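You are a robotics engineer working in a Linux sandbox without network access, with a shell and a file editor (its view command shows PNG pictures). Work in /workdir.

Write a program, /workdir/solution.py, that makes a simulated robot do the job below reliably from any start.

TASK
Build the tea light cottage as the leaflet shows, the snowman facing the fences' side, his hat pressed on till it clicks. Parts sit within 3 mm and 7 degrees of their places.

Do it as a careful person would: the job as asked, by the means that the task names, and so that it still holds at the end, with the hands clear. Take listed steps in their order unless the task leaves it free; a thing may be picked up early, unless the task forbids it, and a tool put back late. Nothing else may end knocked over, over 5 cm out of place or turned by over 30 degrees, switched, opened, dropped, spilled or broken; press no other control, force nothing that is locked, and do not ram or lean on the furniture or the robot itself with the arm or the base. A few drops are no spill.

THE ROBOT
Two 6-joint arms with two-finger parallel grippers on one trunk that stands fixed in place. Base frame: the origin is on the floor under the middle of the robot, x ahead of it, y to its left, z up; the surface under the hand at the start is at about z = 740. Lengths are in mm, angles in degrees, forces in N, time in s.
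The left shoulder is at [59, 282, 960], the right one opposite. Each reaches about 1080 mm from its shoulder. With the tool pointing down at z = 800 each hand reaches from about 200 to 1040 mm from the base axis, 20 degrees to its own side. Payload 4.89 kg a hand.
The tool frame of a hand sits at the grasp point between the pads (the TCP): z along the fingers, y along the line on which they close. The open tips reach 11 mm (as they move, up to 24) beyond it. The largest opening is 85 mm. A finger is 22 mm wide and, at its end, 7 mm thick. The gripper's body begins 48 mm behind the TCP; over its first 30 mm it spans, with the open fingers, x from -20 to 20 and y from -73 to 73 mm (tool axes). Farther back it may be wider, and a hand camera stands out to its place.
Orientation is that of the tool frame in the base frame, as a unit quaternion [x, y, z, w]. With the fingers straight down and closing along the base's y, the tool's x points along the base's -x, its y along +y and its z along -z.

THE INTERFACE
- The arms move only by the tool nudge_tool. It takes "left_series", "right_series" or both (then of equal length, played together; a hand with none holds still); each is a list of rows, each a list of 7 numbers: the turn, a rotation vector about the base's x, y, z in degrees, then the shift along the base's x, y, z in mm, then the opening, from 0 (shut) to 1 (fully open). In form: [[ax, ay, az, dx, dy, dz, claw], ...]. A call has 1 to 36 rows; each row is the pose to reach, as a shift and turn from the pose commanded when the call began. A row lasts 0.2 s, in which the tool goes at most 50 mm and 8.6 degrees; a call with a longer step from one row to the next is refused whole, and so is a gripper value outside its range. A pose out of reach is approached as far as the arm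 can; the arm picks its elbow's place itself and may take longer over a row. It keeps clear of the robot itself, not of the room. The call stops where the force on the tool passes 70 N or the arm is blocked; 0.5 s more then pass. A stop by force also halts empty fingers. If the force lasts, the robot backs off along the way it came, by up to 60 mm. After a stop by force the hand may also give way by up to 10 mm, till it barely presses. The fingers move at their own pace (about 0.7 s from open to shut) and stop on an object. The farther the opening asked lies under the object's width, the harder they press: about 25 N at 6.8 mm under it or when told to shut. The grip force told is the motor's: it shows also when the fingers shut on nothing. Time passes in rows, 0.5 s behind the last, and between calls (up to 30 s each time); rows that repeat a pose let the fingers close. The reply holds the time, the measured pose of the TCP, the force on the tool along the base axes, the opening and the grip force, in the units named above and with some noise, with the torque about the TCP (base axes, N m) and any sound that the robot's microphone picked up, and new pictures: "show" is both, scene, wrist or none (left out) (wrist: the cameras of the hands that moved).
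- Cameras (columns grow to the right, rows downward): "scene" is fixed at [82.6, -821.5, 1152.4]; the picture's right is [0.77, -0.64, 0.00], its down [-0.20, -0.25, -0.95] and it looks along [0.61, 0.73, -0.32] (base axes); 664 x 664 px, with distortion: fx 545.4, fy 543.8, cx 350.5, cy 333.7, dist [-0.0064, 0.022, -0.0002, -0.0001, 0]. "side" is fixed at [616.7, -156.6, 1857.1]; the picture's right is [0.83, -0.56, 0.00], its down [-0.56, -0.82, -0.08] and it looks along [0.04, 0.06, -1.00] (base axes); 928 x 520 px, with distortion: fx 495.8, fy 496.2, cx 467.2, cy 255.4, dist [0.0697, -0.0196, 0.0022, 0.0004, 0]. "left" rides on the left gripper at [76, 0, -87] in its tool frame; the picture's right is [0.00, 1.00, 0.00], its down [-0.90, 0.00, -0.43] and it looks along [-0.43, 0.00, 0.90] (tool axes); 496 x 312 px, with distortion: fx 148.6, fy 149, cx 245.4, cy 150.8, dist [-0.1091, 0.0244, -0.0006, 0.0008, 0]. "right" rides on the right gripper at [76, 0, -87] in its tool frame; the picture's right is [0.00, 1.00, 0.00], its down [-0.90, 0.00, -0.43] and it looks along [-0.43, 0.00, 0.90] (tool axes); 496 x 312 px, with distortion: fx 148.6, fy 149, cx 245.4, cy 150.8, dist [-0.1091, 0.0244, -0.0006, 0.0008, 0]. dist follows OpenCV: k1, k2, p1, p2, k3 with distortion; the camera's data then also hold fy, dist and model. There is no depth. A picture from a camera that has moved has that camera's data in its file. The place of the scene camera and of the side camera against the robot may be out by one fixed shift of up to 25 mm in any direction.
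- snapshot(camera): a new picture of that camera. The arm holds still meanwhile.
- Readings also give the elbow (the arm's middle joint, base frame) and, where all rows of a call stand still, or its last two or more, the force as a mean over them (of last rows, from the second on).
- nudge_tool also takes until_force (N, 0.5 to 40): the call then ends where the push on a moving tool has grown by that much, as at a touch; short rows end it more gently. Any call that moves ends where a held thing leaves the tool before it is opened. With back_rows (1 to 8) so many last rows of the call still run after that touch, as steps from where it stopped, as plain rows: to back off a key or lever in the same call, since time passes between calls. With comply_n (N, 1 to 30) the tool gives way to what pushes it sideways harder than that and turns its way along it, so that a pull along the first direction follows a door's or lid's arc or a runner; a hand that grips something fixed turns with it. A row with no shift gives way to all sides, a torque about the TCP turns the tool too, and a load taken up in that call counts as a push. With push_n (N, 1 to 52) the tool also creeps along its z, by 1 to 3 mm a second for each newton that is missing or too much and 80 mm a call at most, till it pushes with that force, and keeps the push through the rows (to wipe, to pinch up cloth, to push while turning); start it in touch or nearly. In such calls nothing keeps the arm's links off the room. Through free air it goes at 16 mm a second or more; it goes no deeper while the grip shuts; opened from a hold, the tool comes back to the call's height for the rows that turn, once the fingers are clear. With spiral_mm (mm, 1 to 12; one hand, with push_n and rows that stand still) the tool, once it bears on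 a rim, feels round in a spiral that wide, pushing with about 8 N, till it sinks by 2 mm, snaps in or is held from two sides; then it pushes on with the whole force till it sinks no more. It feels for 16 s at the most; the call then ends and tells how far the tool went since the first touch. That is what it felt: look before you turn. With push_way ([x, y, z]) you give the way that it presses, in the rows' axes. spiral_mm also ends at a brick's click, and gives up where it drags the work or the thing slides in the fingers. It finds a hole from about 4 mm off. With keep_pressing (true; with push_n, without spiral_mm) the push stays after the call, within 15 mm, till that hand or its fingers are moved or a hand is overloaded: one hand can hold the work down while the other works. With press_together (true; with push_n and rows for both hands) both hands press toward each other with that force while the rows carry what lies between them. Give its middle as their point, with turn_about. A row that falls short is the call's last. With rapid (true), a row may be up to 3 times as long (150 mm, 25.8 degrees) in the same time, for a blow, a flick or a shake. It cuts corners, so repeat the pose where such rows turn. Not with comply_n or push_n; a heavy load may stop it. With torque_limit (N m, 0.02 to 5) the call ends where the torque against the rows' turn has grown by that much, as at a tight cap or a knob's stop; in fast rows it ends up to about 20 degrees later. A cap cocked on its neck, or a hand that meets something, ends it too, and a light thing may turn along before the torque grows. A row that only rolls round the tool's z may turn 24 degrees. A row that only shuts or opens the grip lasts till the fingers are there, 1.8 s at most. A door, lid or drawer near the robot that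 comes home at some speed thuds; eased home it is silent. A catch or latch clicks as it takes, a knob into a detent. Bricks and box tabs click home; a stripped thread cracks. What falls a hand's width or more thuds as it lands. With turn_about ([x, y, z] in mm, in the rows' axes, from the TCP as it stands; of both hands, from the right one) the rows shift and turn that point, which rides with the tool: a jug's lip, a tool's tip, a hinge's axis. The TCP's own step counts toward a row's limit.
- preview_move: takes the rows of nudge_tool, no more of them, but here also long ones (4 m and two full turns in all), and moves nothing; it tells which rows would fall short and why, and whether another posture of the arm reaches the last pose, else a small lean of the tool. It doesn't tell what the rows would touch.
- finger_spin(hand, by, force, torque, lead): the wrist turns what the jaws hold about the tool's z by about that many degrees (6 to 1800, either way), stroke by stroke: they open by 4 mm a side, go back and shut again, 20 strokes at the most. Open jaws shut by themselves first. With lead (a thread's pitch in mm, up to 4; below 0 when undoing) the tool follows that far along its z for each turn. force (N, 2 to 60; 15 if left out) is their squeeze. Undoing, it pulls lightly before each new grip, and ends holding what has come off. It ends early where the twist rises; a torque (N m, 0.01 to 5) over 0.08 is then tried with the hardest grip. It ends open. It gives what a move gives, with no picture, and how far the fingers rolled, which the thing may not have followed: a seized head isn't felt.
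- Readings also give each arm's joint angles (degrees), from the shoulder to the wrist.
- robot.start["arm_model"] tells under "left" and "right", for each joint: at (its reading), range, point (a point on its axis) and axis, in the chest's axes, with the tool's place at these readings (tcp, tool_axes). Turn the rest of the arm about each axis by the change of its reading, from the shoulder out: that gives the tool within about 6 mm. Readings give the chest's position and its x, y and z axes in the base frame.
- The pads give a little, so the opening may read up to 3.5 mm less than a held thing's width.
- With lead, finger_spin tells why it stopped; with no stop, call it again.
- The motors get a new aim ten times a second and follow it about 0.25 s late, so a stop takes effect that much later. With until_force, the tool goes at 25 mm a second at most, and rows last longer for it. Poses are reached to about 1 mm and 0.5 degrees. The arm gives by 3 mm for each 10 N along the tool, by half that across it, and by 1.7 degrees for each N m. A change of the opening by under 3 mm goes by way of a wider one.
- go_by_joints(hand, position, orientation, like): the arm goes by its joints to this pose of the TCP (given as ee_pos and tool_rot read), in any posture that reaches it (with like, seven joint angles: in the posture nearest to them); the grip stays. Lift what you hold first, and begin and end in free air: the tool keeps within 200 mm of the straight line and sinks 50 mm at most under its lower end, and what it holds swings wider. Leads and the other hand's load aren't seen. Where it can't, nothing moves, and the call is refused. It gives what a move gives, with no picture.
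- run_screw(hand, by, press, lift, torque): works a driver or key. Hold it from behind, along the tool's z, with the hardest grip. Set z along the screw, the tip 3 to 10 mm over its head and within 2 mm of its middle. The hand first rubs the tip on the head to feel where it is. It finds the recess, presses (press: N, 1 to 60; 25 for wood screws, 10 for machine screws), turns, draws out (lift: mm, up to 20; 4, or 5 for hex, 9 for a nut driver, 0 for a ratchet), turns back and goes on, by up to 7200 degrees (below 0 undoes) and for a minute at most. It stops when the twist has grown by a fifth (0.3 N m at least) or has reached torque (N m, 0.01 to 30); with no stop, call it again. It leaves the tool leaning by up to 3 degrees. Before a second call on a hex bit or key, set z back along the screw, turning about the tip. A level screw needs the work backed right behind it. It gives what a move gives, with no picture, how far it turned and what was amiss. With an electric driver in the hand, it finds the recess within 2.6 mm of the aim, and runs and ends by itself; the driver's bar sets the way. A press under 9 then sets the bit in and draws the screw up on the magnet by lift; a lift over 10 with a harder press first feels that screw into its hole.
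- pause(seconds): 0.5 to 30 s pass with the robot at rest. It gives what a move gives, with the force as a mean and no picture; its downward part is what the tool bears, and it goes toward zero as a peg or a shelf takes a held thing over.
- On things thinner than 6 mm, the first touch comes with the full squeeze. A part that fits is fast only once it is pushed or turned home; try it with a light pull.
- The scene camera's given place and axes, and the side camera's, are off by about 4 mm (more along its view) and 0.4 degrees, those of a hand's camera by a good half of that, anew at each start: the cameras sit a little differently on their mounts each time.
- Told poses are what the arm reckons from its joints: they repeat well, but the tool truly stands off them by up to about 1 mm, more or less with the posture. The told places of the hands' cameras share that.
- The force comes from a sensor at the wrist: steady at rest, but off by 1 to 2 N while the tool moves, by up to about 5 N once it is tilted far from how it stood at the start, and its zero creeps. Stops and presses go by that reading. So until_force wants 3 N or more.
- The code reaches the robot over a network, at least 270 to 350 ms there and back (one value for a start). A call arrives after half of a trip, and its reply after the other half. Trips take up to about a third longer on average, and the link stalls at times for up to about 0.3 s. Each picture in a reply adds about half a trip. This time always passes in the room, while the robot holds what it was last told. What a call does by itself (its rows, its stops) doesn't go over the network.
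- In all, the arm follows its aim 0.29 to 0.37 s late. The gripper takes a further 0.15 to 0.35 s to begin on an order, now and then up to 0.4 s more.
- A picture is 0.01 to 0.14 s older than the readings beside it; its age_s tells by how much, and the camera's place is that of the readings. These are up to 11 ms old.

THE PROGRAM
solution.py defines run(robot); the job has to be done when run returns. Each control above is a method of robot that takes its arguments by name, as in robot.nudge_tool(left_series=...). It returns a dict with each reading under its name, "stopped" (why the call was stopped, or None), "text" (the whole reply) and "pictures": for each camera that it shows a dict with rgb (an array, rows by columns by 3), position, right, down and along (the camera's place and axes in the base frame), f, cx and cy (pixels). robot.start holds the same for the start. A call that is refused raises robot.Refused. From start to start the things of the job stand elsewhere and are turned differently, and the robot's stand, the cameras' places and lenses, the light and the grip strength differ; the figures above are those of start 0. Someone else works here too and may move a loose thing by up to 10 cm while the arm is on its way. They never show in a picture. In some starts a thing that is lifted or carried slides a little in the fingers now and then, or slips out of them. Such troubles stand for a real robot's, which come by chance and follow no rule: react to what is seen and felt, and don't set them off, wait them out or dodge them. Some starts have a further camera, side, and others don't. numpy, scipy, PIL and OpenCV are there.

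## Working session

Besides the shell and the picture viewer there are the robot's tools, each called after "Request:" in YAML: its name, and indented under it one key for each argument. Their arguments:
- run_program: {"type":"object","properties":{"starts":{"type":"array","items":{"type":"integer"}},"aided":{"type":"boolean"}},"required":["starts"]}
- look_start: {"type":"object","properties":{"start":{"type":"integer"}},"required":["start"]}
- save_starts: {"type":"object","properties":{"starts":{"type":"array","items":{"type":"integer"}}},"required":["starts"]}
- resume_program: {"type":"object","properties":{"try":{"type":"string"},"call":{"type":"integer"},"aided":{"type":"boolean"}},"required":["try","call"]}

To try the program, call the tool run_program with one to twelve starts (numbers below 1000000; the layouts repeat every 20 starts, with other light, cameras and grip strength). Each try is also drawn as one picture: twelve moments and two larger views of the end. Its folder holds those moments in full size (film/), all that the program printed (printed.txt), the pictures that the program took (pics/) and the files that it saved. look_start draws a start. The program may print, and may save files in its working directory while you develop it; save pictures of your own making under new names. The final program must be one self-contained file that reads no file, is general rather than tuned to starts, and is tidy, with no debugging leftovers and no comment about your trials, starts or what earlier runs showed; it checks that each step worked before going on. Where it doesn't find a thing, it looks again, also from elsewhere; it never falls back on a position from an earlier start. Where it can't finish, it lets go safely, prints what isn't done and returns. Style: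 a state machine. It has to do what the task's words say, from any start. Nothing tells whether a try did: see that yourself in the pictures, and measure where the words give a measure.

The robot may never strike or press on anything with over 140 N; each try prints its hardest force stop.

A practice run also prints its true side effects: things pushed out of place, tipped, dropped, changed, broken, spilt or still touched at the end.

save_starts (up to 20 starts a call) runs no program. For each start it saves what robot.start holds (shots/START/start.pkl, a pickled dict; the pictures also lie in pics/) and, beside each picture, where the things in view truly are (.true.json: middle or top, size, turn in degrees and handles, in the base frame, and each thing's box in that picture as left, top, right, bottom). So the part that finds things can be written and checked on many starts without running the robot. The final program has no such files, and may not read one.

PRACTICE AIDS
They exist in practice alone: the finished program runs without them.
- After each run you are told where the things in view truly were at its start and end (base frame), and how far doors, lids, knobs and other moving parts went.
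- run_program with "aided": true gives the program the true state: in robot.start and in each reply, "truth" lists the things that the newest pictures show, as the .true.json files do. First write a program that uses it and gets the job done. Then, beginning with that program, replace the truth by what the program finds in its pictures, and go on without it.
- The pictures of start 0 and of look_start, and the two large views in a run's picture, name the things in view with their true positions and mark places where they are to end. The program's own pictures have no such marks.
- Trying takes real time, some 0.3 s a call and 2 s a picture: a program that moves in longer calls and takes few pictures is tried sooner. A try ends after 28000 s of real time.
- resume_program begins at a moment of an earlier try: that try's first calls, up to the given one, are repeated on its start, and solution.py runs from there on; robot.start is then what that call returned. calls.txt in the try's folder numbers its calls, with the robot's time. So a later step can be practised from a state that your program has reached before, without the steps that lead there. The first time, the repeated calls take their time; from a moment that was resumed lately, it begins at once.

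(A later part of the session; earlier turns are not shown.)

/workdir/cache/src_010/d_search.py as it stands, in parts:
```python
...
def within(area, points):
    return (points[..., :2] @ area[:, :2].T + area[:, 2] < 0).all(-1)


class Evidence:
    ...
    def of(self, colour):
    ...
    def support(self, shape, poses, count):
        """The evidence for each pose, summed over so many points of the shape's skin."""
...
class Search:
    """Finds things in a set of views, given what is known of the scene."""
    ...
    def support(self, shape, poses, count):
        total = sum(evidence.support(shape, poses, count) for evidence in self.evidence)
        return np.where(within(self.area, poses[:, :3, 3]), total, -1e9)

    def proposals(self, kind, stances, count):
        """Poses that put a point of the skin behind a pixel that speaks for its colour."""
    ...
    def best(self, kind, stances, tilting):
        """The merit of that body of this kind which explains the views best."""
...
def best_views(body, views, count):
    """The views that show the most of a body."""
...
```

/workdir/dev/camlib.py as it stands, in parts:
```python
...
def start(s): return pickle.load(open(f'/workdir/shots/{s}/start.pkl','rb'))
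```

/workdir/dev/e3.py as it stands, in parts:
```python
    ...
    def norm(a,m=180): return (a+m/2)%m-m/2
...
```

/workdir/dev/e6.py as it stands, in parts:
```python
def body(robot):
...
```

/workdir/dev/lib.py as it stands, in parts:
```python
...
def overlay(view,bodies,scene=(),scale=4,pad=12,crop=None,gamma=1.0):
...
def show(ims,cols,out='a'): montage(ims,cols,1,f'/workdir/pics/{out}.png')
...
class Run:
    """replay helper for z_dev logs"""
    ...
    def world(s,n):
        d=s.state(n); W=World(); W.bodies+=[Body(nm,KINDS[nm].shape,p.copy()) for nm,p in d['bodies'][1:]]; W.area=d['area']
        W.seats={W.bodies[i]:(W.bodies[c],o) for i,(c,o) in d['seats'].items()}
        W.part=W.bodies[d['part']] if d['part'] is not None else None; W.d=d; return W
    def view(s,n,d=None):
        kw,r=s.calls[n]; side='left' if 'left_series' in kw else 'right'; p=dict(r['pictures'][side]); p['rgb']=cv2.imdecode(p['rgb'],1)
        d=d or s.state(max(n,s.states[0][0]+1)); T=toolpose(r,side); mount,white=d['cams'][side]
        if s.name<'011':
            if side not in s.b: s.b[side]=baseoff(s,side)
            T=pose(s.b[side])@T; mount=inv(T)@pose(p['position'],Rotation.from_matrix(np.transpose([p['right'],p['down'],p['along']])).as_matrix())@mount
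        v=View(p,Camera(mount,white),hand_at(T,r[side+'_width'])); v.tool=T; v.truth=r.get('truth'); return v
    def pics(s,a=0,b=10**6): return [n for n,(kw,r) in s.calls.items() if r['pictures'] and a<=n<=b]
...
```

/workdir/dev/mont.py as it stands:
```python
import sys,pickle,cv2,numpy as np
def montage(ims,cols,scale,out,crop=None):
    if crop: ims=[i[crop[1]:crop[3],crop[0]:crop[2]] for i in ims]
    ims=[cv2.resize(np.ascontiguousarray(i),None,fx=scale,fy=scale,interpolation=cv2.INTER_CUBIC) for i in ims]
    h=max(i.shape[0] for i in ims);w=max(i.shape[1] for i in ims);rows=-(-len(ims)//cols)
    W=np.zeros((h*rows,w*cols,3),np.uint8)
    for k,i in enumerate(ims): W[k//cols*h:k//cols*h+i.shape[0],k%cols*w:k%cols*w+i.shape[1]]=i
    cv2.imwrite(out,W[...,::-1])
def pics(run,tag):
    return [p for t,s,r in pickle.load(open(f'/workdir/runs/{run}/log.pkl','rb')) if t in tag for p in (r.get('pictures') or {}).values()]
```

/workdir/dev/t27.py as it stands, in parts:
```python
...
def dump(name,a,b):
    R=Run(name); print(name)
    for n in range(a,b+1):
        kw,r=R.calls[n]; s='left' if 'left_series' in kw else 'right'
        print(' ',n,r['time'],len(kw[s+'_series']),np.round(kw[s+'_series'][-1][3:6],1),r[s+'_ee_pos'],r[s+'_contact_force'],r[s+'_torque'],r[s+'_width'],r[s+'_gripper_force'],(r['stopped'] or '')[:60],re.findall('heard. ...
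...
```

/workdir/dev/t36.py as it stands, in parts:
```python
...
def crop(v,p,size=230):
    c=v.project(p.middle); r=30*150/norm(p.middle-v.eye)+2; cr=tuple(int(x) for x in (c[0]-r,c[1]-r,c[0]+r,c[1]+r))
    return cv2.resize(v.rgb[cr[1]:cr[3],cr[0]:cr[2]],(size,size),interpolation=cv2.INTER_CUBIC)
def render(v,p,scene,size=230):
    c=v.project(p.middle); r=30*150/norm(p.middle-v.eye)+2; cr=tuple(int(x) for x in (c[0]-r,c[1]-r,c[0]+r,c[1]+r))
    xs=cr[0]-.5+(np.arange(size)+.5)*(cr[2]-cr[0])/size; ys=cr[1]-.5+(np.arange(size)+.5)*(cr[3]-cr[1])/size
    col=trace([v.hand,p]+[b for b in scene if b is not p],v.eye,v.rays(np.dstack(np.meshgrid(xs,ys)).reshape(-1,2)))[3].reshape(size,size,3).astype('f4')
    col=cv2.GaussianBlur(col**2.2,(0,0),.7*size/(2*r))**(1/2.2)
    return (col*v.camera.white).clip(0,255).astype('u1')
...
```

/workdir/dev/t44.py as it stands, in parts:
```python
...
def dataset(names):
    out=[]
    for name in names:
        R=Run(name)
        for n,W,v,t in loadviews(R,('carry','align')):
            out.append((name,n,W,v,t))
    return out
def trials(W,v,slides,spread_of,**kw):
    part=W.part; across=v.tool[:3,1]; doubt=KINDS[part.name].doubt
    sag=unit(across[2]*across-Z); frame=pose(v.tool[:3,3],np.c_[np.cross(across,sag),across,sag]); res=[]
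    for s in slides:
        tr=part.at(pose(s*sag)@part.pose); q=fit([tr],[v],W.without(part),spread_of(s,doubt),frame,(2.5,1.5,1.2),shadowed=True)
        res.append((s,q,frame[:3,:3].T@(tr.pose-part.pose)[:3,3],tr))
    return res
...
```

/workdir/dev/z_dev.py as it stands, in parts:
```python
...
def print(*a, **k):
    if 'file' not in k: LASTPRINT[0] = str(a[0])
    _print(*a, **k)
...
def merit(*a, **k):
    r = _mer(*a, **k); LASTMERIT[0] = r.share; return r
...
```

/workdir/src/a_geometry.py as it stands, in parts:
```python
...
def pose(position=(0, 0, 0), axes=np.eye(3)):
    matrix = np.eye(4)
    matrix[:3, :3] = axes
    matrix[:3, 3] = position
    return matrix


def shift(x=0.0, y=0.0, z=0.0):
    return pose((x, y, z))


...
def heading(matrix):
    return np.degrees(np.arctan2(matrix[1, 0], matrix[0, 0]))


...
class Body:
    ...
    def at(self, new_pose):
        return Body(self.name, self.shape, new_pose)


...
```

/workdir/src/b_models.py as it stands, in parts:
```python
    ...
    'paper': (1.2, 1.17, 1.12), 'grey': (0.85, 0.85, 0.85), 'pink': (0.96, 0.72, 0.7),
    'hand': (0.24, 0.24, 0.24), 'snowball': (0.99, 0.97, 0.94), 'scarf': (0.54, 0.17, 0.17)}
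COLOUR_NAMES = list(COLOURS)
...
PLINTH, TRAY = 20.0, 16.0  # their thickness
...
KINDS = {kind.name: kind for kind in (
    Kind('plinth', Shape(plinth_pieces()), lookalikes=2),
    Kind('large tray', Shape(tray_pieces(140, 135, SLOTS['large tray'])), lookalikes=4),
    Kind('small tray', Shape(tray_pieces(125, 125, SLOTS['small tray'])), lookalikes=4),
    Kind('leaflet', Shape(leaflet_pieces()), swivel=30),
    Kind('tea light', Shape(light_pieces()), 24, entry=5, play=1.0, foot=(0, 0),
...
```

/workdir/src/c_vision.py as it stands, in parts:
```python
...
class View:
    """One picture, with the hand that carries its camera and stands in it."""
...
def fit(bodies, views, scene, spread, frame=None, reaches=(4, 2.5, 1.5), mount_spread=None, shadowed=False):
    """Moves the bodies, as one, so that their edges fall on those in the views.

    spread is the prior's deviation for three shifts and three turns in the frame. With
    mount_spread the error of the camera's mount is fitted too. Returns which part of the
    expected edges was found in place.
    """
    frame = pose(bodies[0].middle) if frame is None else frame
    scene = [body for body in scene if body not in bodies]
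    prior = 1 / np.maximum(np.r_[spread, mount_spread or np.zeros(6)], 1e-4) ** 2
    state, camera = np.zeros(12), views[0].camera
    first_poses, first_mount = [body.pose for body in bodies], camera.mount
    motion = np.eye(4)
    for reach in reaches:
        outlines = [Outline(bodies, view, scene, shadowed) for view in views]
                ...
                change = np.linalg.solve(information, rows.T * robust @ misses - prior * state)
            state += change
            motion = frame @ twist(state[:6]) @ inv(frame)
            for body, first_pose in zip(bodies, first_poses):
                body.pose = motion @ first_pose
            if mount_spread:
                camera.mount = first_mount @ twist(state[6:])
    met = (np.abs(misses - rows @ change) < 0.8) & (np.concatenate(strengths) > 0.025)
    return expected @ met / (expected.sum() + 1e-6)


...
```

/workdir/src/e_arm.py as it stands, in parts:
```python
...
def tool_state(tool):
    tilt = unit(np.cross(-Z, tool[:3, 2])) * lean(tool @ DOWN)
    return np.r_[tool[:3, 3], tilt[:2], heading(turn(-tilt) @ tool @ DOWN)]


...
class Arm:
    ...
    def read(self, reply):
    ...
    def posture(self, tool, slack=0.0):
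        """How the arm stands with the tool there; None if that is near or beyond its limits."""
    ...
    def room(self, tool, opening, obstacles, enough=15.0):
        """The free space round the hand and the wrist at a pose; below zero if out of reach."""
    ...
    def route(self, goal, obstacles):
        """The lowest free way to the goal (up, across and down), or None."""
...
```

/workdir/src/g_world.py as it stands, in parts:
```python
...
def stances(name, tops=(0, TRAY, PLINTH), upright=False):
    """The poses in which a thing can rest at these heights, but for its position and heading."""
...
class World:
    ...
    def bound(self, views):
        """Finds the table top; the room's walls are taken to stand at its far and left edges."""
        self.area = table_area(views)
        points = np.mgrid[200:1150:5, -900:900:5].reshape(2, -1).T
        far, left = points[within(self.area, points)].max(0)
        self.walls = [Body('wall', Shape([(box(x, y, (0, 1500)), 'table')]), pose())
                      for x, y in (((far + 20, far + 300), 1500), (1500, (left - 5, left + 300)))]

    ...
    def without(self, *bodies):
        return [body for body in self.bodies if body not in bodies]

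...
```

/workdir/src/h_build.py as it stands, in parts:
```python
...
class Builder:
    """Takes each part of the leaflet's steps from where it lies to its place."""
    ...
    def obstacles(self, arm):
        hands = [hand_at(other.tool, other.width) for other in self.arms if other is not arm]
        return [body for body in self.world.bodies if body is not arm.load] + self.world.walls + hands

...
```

View /workdir/pics/a.png

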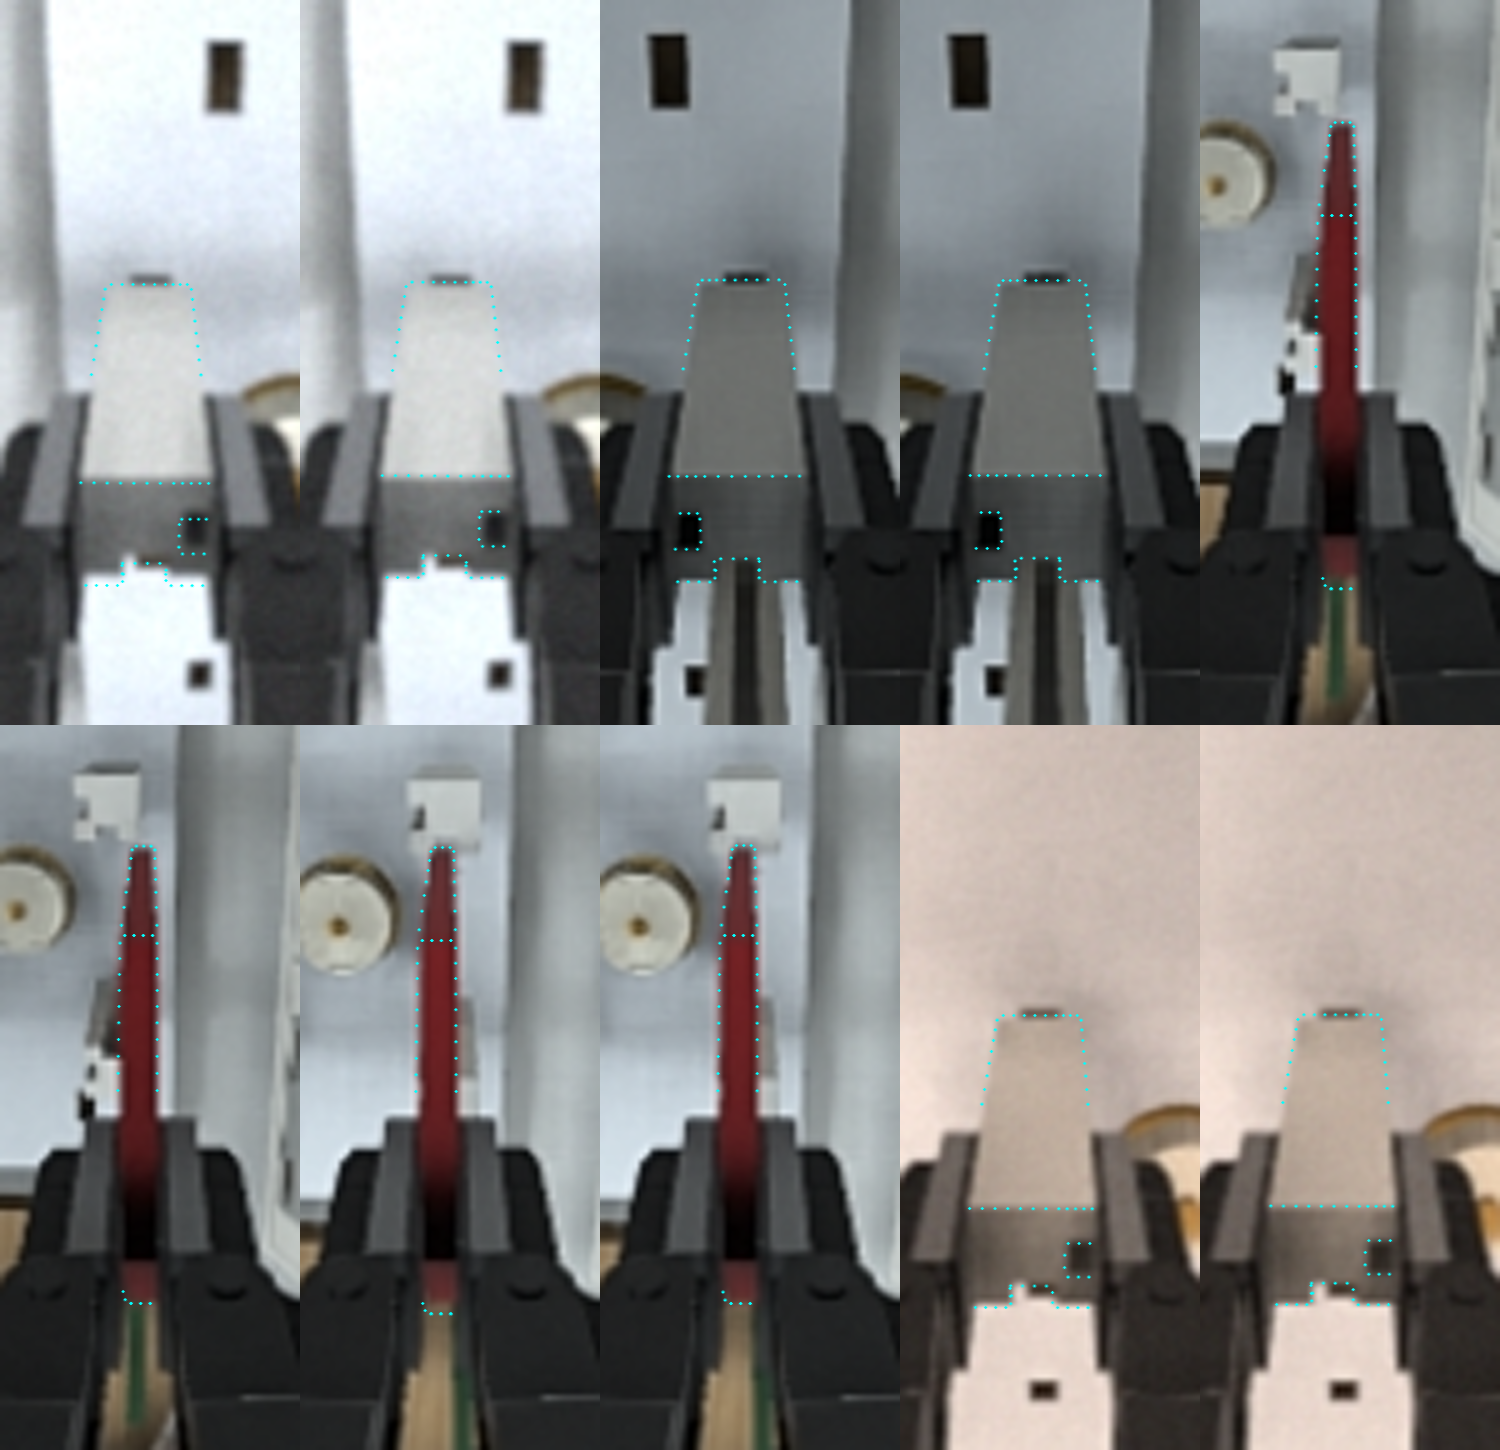

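```bash
cd /workdir && python3 - <<'E'
import re
p='src/c_vision.py'; s=open(p).read()
s=s.replace("""    mount_spread the error of the camera's mount is fitted too. Returns which part of the
    expected edges was found in place.
""","""    mount_spread the error of the camera's mount is fitted too. Returns which part of the
    edges that tell about these motions was found in place.
""")
s=s.replace("""    return expected @ met / (expected.sum() + 1e-6)
""","""    expected *= np.sqrt(rows ** 2 @ (1 / prior))
    return expected @ met / (expected.sum() + 1e-6)
""")
open(p,'w').write(s)
E
cd dev; export OMP_NUM_THREADS=1 OPENBLAS_NUM_THREADS=1 && cat > t45.py <<'E'
from t44 import *
names=sys.argv[1:]
out=[]
for name in names:
    for _,n,W,v,t in dataset([name]):
        res=trials(W,v,range(0,22,3),lambda s,d:(0.2,0.15,2,0.1,0.2,d))
        tr=None if t is None else (t['centre']-W.part.middle)
        out.append((name,n,W.part.name,tr,None if t is None else t['tilt'],[(s,q,d) for s,q,d,_ in res]))
pickle.dump(out,open(f'/workdir/cache/slides_{names[0]}.pkl','wb'))
E
(time python3 t45.py 011_start2 010_start0 010_start1 010_start2 010_start4) 2>&1 | tail -4 & python3 t45.py 011_start7 010_start5 010_start6 010_start7 010_start8; wait
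cat > t46.py <<'E'
from lib import *
D=sum((pickle.load(open(f,'rb')) for f in glob.glob('/workdir/cache/slides_*.pkl')),[])
print(len(D))
for a,b in ((0,0.003),(0,0.006),(0.03,0.006),(0,0.01)):
    E=[]
    for name,n,part,tr,tilt,res in D:
        s,q,d=max(res,key=lambda r:r[1]-a*(r[2][2]>2)-b*abs(r[2][2]))
        e=d[2]+(tr[2] if tr is not None else 0)
        E.append(e)
        if abs(e)>2.2 and b==0.006 and a==0: print(name,n,part,None if tr is None else tr.round(1),tilt,'->',d.round(1),' '.join(f'{q:.2f}({d[2]:.0f})' for s,q,d in res))
    E=np.array(E); print(a,b,np.median(E),(abs(E)>2.2).sum(),(abs(E)>4).sum())
import collections
Q=collections.defaultdict(list)
for name,n,part,tr,tilt,res in D: Q[part].append(max(r[1] for r in res))
for k,v in Q.items(): print(k,np.percentile(v,(0,10,50)).round(2))
E
python3 t46.py
```

```text
real	0m23.294s
user	0m22.789s
sys	0m0.216s
225
0 0.003 -0.5591320086566742 15 9
011_start7 144 door gable [ 0.4 -0.2 -0.2] 0 -> [0.2 0.2 8. ] 0.82(-1) 0.90(-0) 0.95(8) 0.94(9) 0.94(9) 0.70(15) 0.70(18) 0.69(20)
011_start7 169 side wall [  4.5 -16.3   9.8] 51 -> [0.  0.3 0.8] 0.75(1) 0.75(1) 0.68(6) 0.67(9) 0.68(12) 0.67(15) 0.67(18) 0.70(21)
010_start7 162 door gable [ 0.3 -0.9  0. ] 0 -> [-0.2  0.1  8.6] 0.83(-0) 0.83(0) 0.88(8) 0.88(8) 0.89(9) 0.70(15) 0.66(17) 0.66(20)
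011_start2 125 window gable [-0.2 -0.6 -5.4] 0 -> [0.  0.1 2.9] 0.90(3) 0.89(3) 0.89(3) 0.89(4) 0.46(12) 0.58(15) 0.59(17) 0.83(17)
011_start2 197 snowman None None -> [-0.1  0.3  2.8] 0.80(3) 0.79(3) 0.79(3) 0.35(10) 0.22(12) 0.17(16) 0.31(19) 0.30(19)
011_start2 198 snowman None None -> [-0.2  0.3  3. ] 0.74(3) 0.73(3) 0.75(3) 0.38(10) 0.25(12) 0.16(17) 0.36(19) 0.37(19)
010_start0 162 post [-0.3  0.8 -0.5] 0 -> [ 0.1  0.3 24.9] 0.42(-0) 0.41(-0) 0.23(8) 0.24(8) 0.23(8) 0.27(16) 0.47(17) 0.59(25)
010_start1 29 tea light [ 0.1 -0.8 -4. ] 0 -> [-0.2  0.   1.7] 0.71(1) 0.72(2) 0.73(2) 0.73(2) 0.35(16) 0.34(16) 0.34(17) 0.37(17)
010_start1 30 tea light [-0.4  0.  -3.8] 0 -> [-0.2 -0.   1.4] 0.82(1) 0.82(2) 0.82(2) 0.81(2) 0.33(16) 0.35(16) 0.32(16) 0.34(17)
010_start1 578 roof [  0.4  -2.1 -10.6] 0 -> [-0.1 -0.3  3.6] 0.47(3) 0.47(3) 0.54(4) 0.39(10) 0.41(10) 0.45(17) 0.46(17) 0.48(18)
010_start1 579 roof [  0.2  -1.7 -10. ] 1 -> [-0.1 -0.1  2.9] 0.45(2) 0.47(3) 0.45(4) 0.35(9) 0.42(10) 0.49(16) 0.47(16) 0.47(16)
010_start2 29 tea light [-1.4  0.8 -3.7] 0 -> [-0.1  0.1  1.5] 0.61(1) 0.59(2) 0.60(2) 0.60(2) 0.28(16) 0.26(16) 0.26(17) 0.25(17)
0 0.006 -0.5673365530993701 12 6
0.03 0.006 -0.5702018597006521 9 3
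0 0.01 -0.5802600624316786 9 3
tea light [0.61 0.73 0.82]
post [0.54 0.66 0.93]
window gable [0.9  0.91 0.95]
door gable [0.89 0.91 0.93]
side wall [0.75 0.88 0.94]
snowman [0.5  0.54 0.67]
hat [0.61 0.64 0.74]
roof [0.49 0.54 0.85]
chimney [0.84 0.85 0.91]
fir [0.86 0.89 0.96]
fence [0.74 0.75 0.79]
```

```bash
cd /workdir/dev; export OMP_NUM_THREADS=1 OPENBLAS_NUM_THREADS=1 && cat > t47.py <<'E'
from t44 import *
ims=[]
for name,ns in (('010_start1',(29,578)),('010_start2',(29,)),('010_start0',(162,)),('011_start7',(29,144)),('011_start2',(236,237))):
    for _,n,W,v,t in dataset([name]):
        if n in ns:
            s=(t['centre']-W.part.middle)[2]+0.6; print(name,n,W.part.name,s)
            cr=(205,75,285,230) if W.part.name!='roof' else (130,40,360,240)
            ims+=[overlay(v,[W.part.at(shift(z=s)@W.part.pose)],W.without(W.part),scale=4.5 if W.part.name!='roof' else 3.1,crop=cr)]
big=[i for i in ims if i.shape[1]>400]; small=[i for i in ims if i.shape[1]<=400]
show(small,5); show(big,2,'b')
E
python3 t47.py
```

```text
010_start1 29 tea light -3.412678863289011
010_start1 578 roof -9.965431817614695
010_start2 29 tea light -3.100393420533942
010_start0 162 post 0.10831143695563694
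011_start7 29 tea light 0.1848035450530915
011_start7 144 door gable 0.3761740606895273
011_start2 236 roof -4.595608745563164
```

View /workdir/pics/a.png

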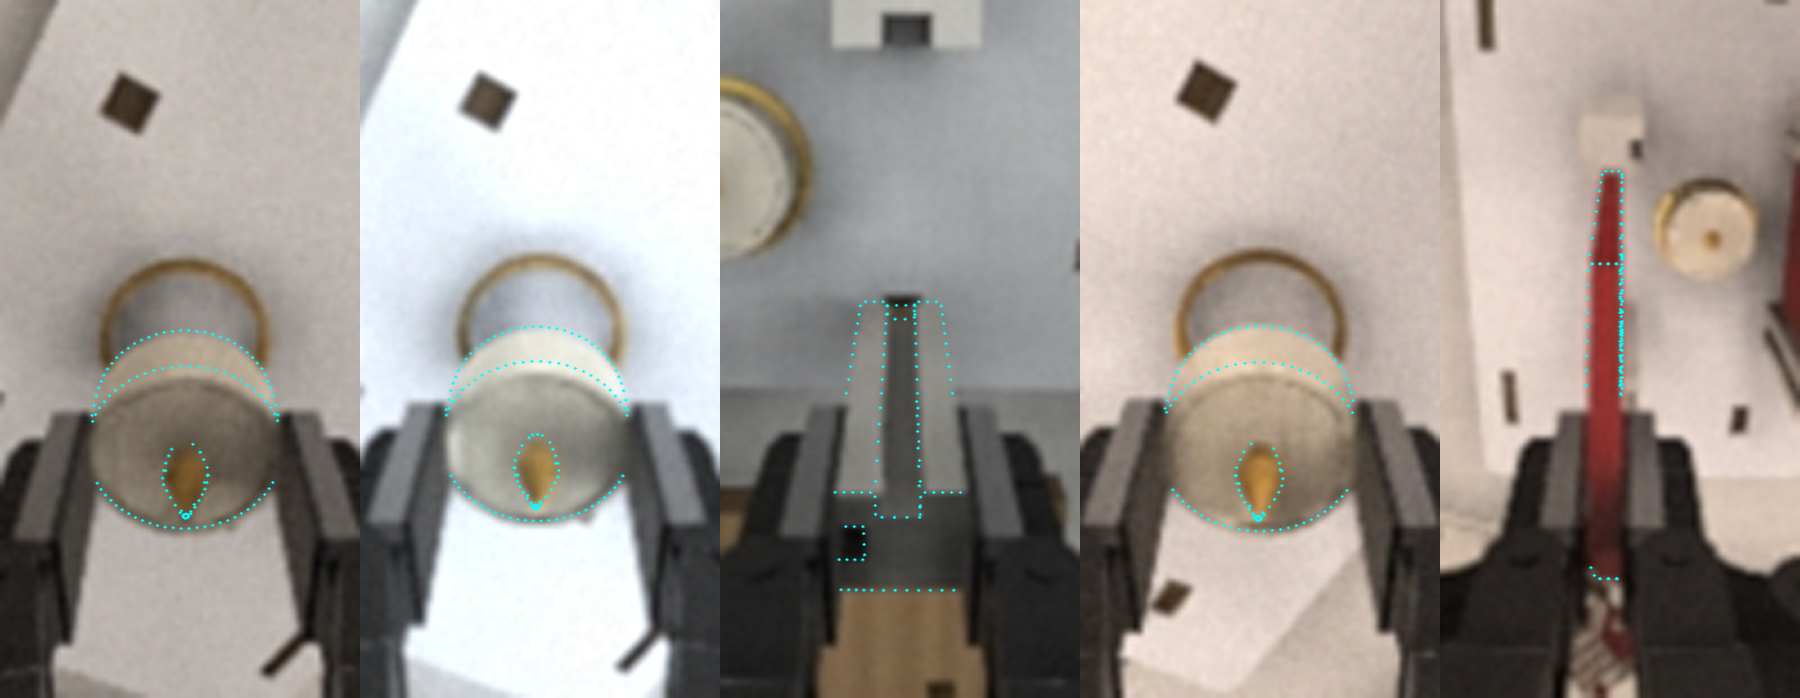

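View /workdir/pics/b.png

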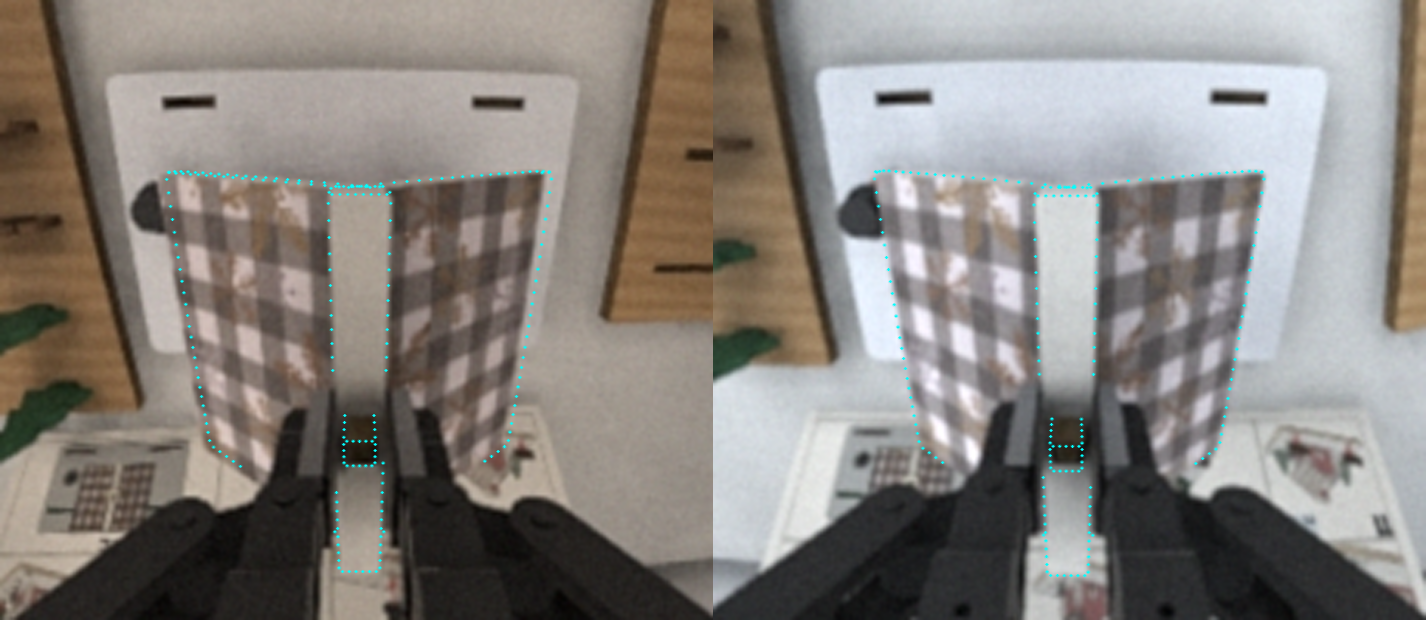

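```bash
cd /workdir/dev; export OMP_NUM_THREADS=1 OPENBLAS_NUM_THREADS=1 && cat >> lib.py <<'E'
class FakeRobot:
    Refused=RuntimeError
    def __init__(s,R,n):
        fake=dict(right=(1,0,0),down=(0,1,0),along=(0,0,1),position=(0,0,0))
        s.start=dict(R.start); s.start.update({k:v for k,v in R.calls[n][1].items() if k!='pictures'}); s.start['pictures']=dict(left=fake,right=fake)
def builder(R,n):
    B=Builder(FakeRobot(R,n)); W=B.world=R.world(n+1); area=W.area
    global table_area
    keep=table_area; table_area=lambda v:area; W.bound([]); table_area=keep
    for a in B.arms: a.camera.mount,a.camera.white=W.d['cams'][a.side]
    return B
E
cat > t48.py <<'E'
from lib import *
R=Run('011_start2'); B=builder(R,185); a=B.arms[1]; obs=B.obstacles(a)
print(tool_state(a.aim),a.posture(a.aim,10),a.room(a.aim,a.opening,obs))
for b in obs: 
    r=a.room(a.aim,a.opening,[b])
    if r<15: print(b.name,r)
for dz in (10,25,50,80,120):
    T=shift(z=dz)@a.aim; p=a.posture(T,10); print(dz,p and (p.stretch,p.roll),a.room(T,a.opening,obs))
print(a.route(a.parking,obs))
E
python3 t48.py; grep -n "best" ../runs/011_start7/dev.txt | head -12
```

```text
[729.2  -79.3  923.    -0.13   1.14   1.38] Posture(stretch=np.float64(756.6914867290226), roll=np.float64(-28.676823450892044), joints=array([[ 734.03,  -78.76, 1164.95],
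       [ 645.19,  -32.89, 1166.62],
       [ 706.66,   86.18, 1166.62],
       [ 512.63,  186.36, 1104.58]])) 15.0
10 (np.float64(759.4856595379374), np.float64(-28.676823450892044)) 15.0
25 (np.float64(763.9032389492611), np.float64(-28.676823450892044)) 15.0
50 (np.float64(771.8577011769496), np.float64(-28.676823450892044)) 15.0
80 (np.float64(782.3513876340716), np.float64(-28.676823450892044)) 15.0
120 (np.float64(797.884413656105), np.float64(-28.676823450892044)) 15.0
None
1:    best large tray sh0.88 g7351 [ 605.9 -318.6  756. ] l0 6s
2:    best small tray sh0.84 g11655 [599.3 250.4 756. ] l0 5s
3:    best plinth sh0.46 g360 [587.4 -38.5 760. ] l0 4s
4:    best roof sh0.44 g393 [ 520.  -511.2  813.5] l0 3s
5:    best leaflet sh0.07 g211 [778.9 -43.9 740. ] l0 5s
6:    best leaflet sh0.07 g213 [778.9 -43.9 740. ] l0 5s
7:    best leaflet sh0.07 g211 [778.9 -43.9 740. ] l0 5s
10:    best chimney sh0.90 g322 [ 483.1 -295.6  756. ] l0 4s
11:    best hat sh0.91 g160 [405.9 -49.  740. ] l0 3s
12:    best tea light sh0.54 g35 [ 640.5 -494.   740. ] l0 4s
13:    best snowman sh0.17 g14 [ 814.4 -182.4  756. ] l0 5s
137:    best plinth sh0.39 g568 [591.9 -39.2 760. ] l0 1s
```

```bash
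cd /workdir/dev; export OMP_NUM_THREADS=1 OPENBLAS_NUM_THREADS=1 && cat > t49.py <<'E'
from lib import *
from t36 import crop,render
R=Run('011_start7'); W=R.world(23)
sn=[b for b in R.world(243).bodies if b.name=='snowman'][0]; print(sn.pose[:3,3],heading(sn.pose))
ims=[]
for group in (R.pics(1,12),R.pics(200,204)[:3]):
    V=[R.view(n) for n in group]; S=Search(V,W.bodies,W.area)
    print(group,'support',S.support(sn.shape,sn.pose[None],300),[round(float(e.support(sn.shape,sn.pose[None],300)[0]),1) for e in S.evidence],merit(sn,best_views(sn,V,4),W.bodies).share, within(W.area,sn.middle))
    P=S.proposals(KINDS['snowman'],stances('snowman',(0,TRAY),True),6000); near=norm(P[:,:2,3]-sn.pose[:2,3],axis=1)<10; sc=S.support(sn.shape,P,60); print(near.sum(),np.sort(sc[near])[-3:],np.sort(sc)[[-1,-10,-100,-800]])
    for v in best_views(sn,V,3):
        e=S.evidence[V.index(v)]
        ims+=[crop(v,sn),render(v,sn,W.bodies)]
        for c in ('snowball','scarf','peg'):
            m=e.of(COLOUR_NAMES.index(c)); vv=View(dict(f=1,cx=0,cy=0,rgb=np.repeat((127+127*m.clip(-1,1)).astype('u1')[...,None],3,2)),v.camera,v.hand); vv.lens=v.lens; ims.append(crop(vv,sn))
show(ims,5)
lf=Body('leaflet',KINDS['leaflet'].shape,shift(778.9,-43.9,740))
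V=[R.view(n) for n in R.pics(1,12)]; S=Search(V,[b for b in W.bodies],W.area); f=S.best(KINDS['leaflet'],stances('leaflet'),False); print(f.share,f.gain,f.body.pose[:3,3],heading(f.body.pose))
show([overlay(v,[f.body],W.bodies,scale=1.5,crop=(0,0,496,312)) for v in best_views(f.body,V,4)],2,'b')
E
python3 t49.py
```

```text
[ 378.31 -161.02  739.8 ] -15.74070294049677
[2, 3, 4, 5, 6, 7, 9, 10, 11, 12] support [246.57] [40.9, 0.0, 0.0, 0.0, 0.0, 86.3, 0.0, 0.0, 0.0, 119.4] 0.542816756122582 True
5 [ 10.3   75.61 142.94] [429.94 406.18 324.39 170.24]
[202, 203, 204] support [450.54] [249.0, 113.9, 87.6] 0.36587857493354636 True
29 [372.56 383.56 507.59] [630.05 498.   306.82  70.85]
0.20506043578492847 627.1125793457031 [784.58 -43.65 740.  ] -0.8572073015328414
```

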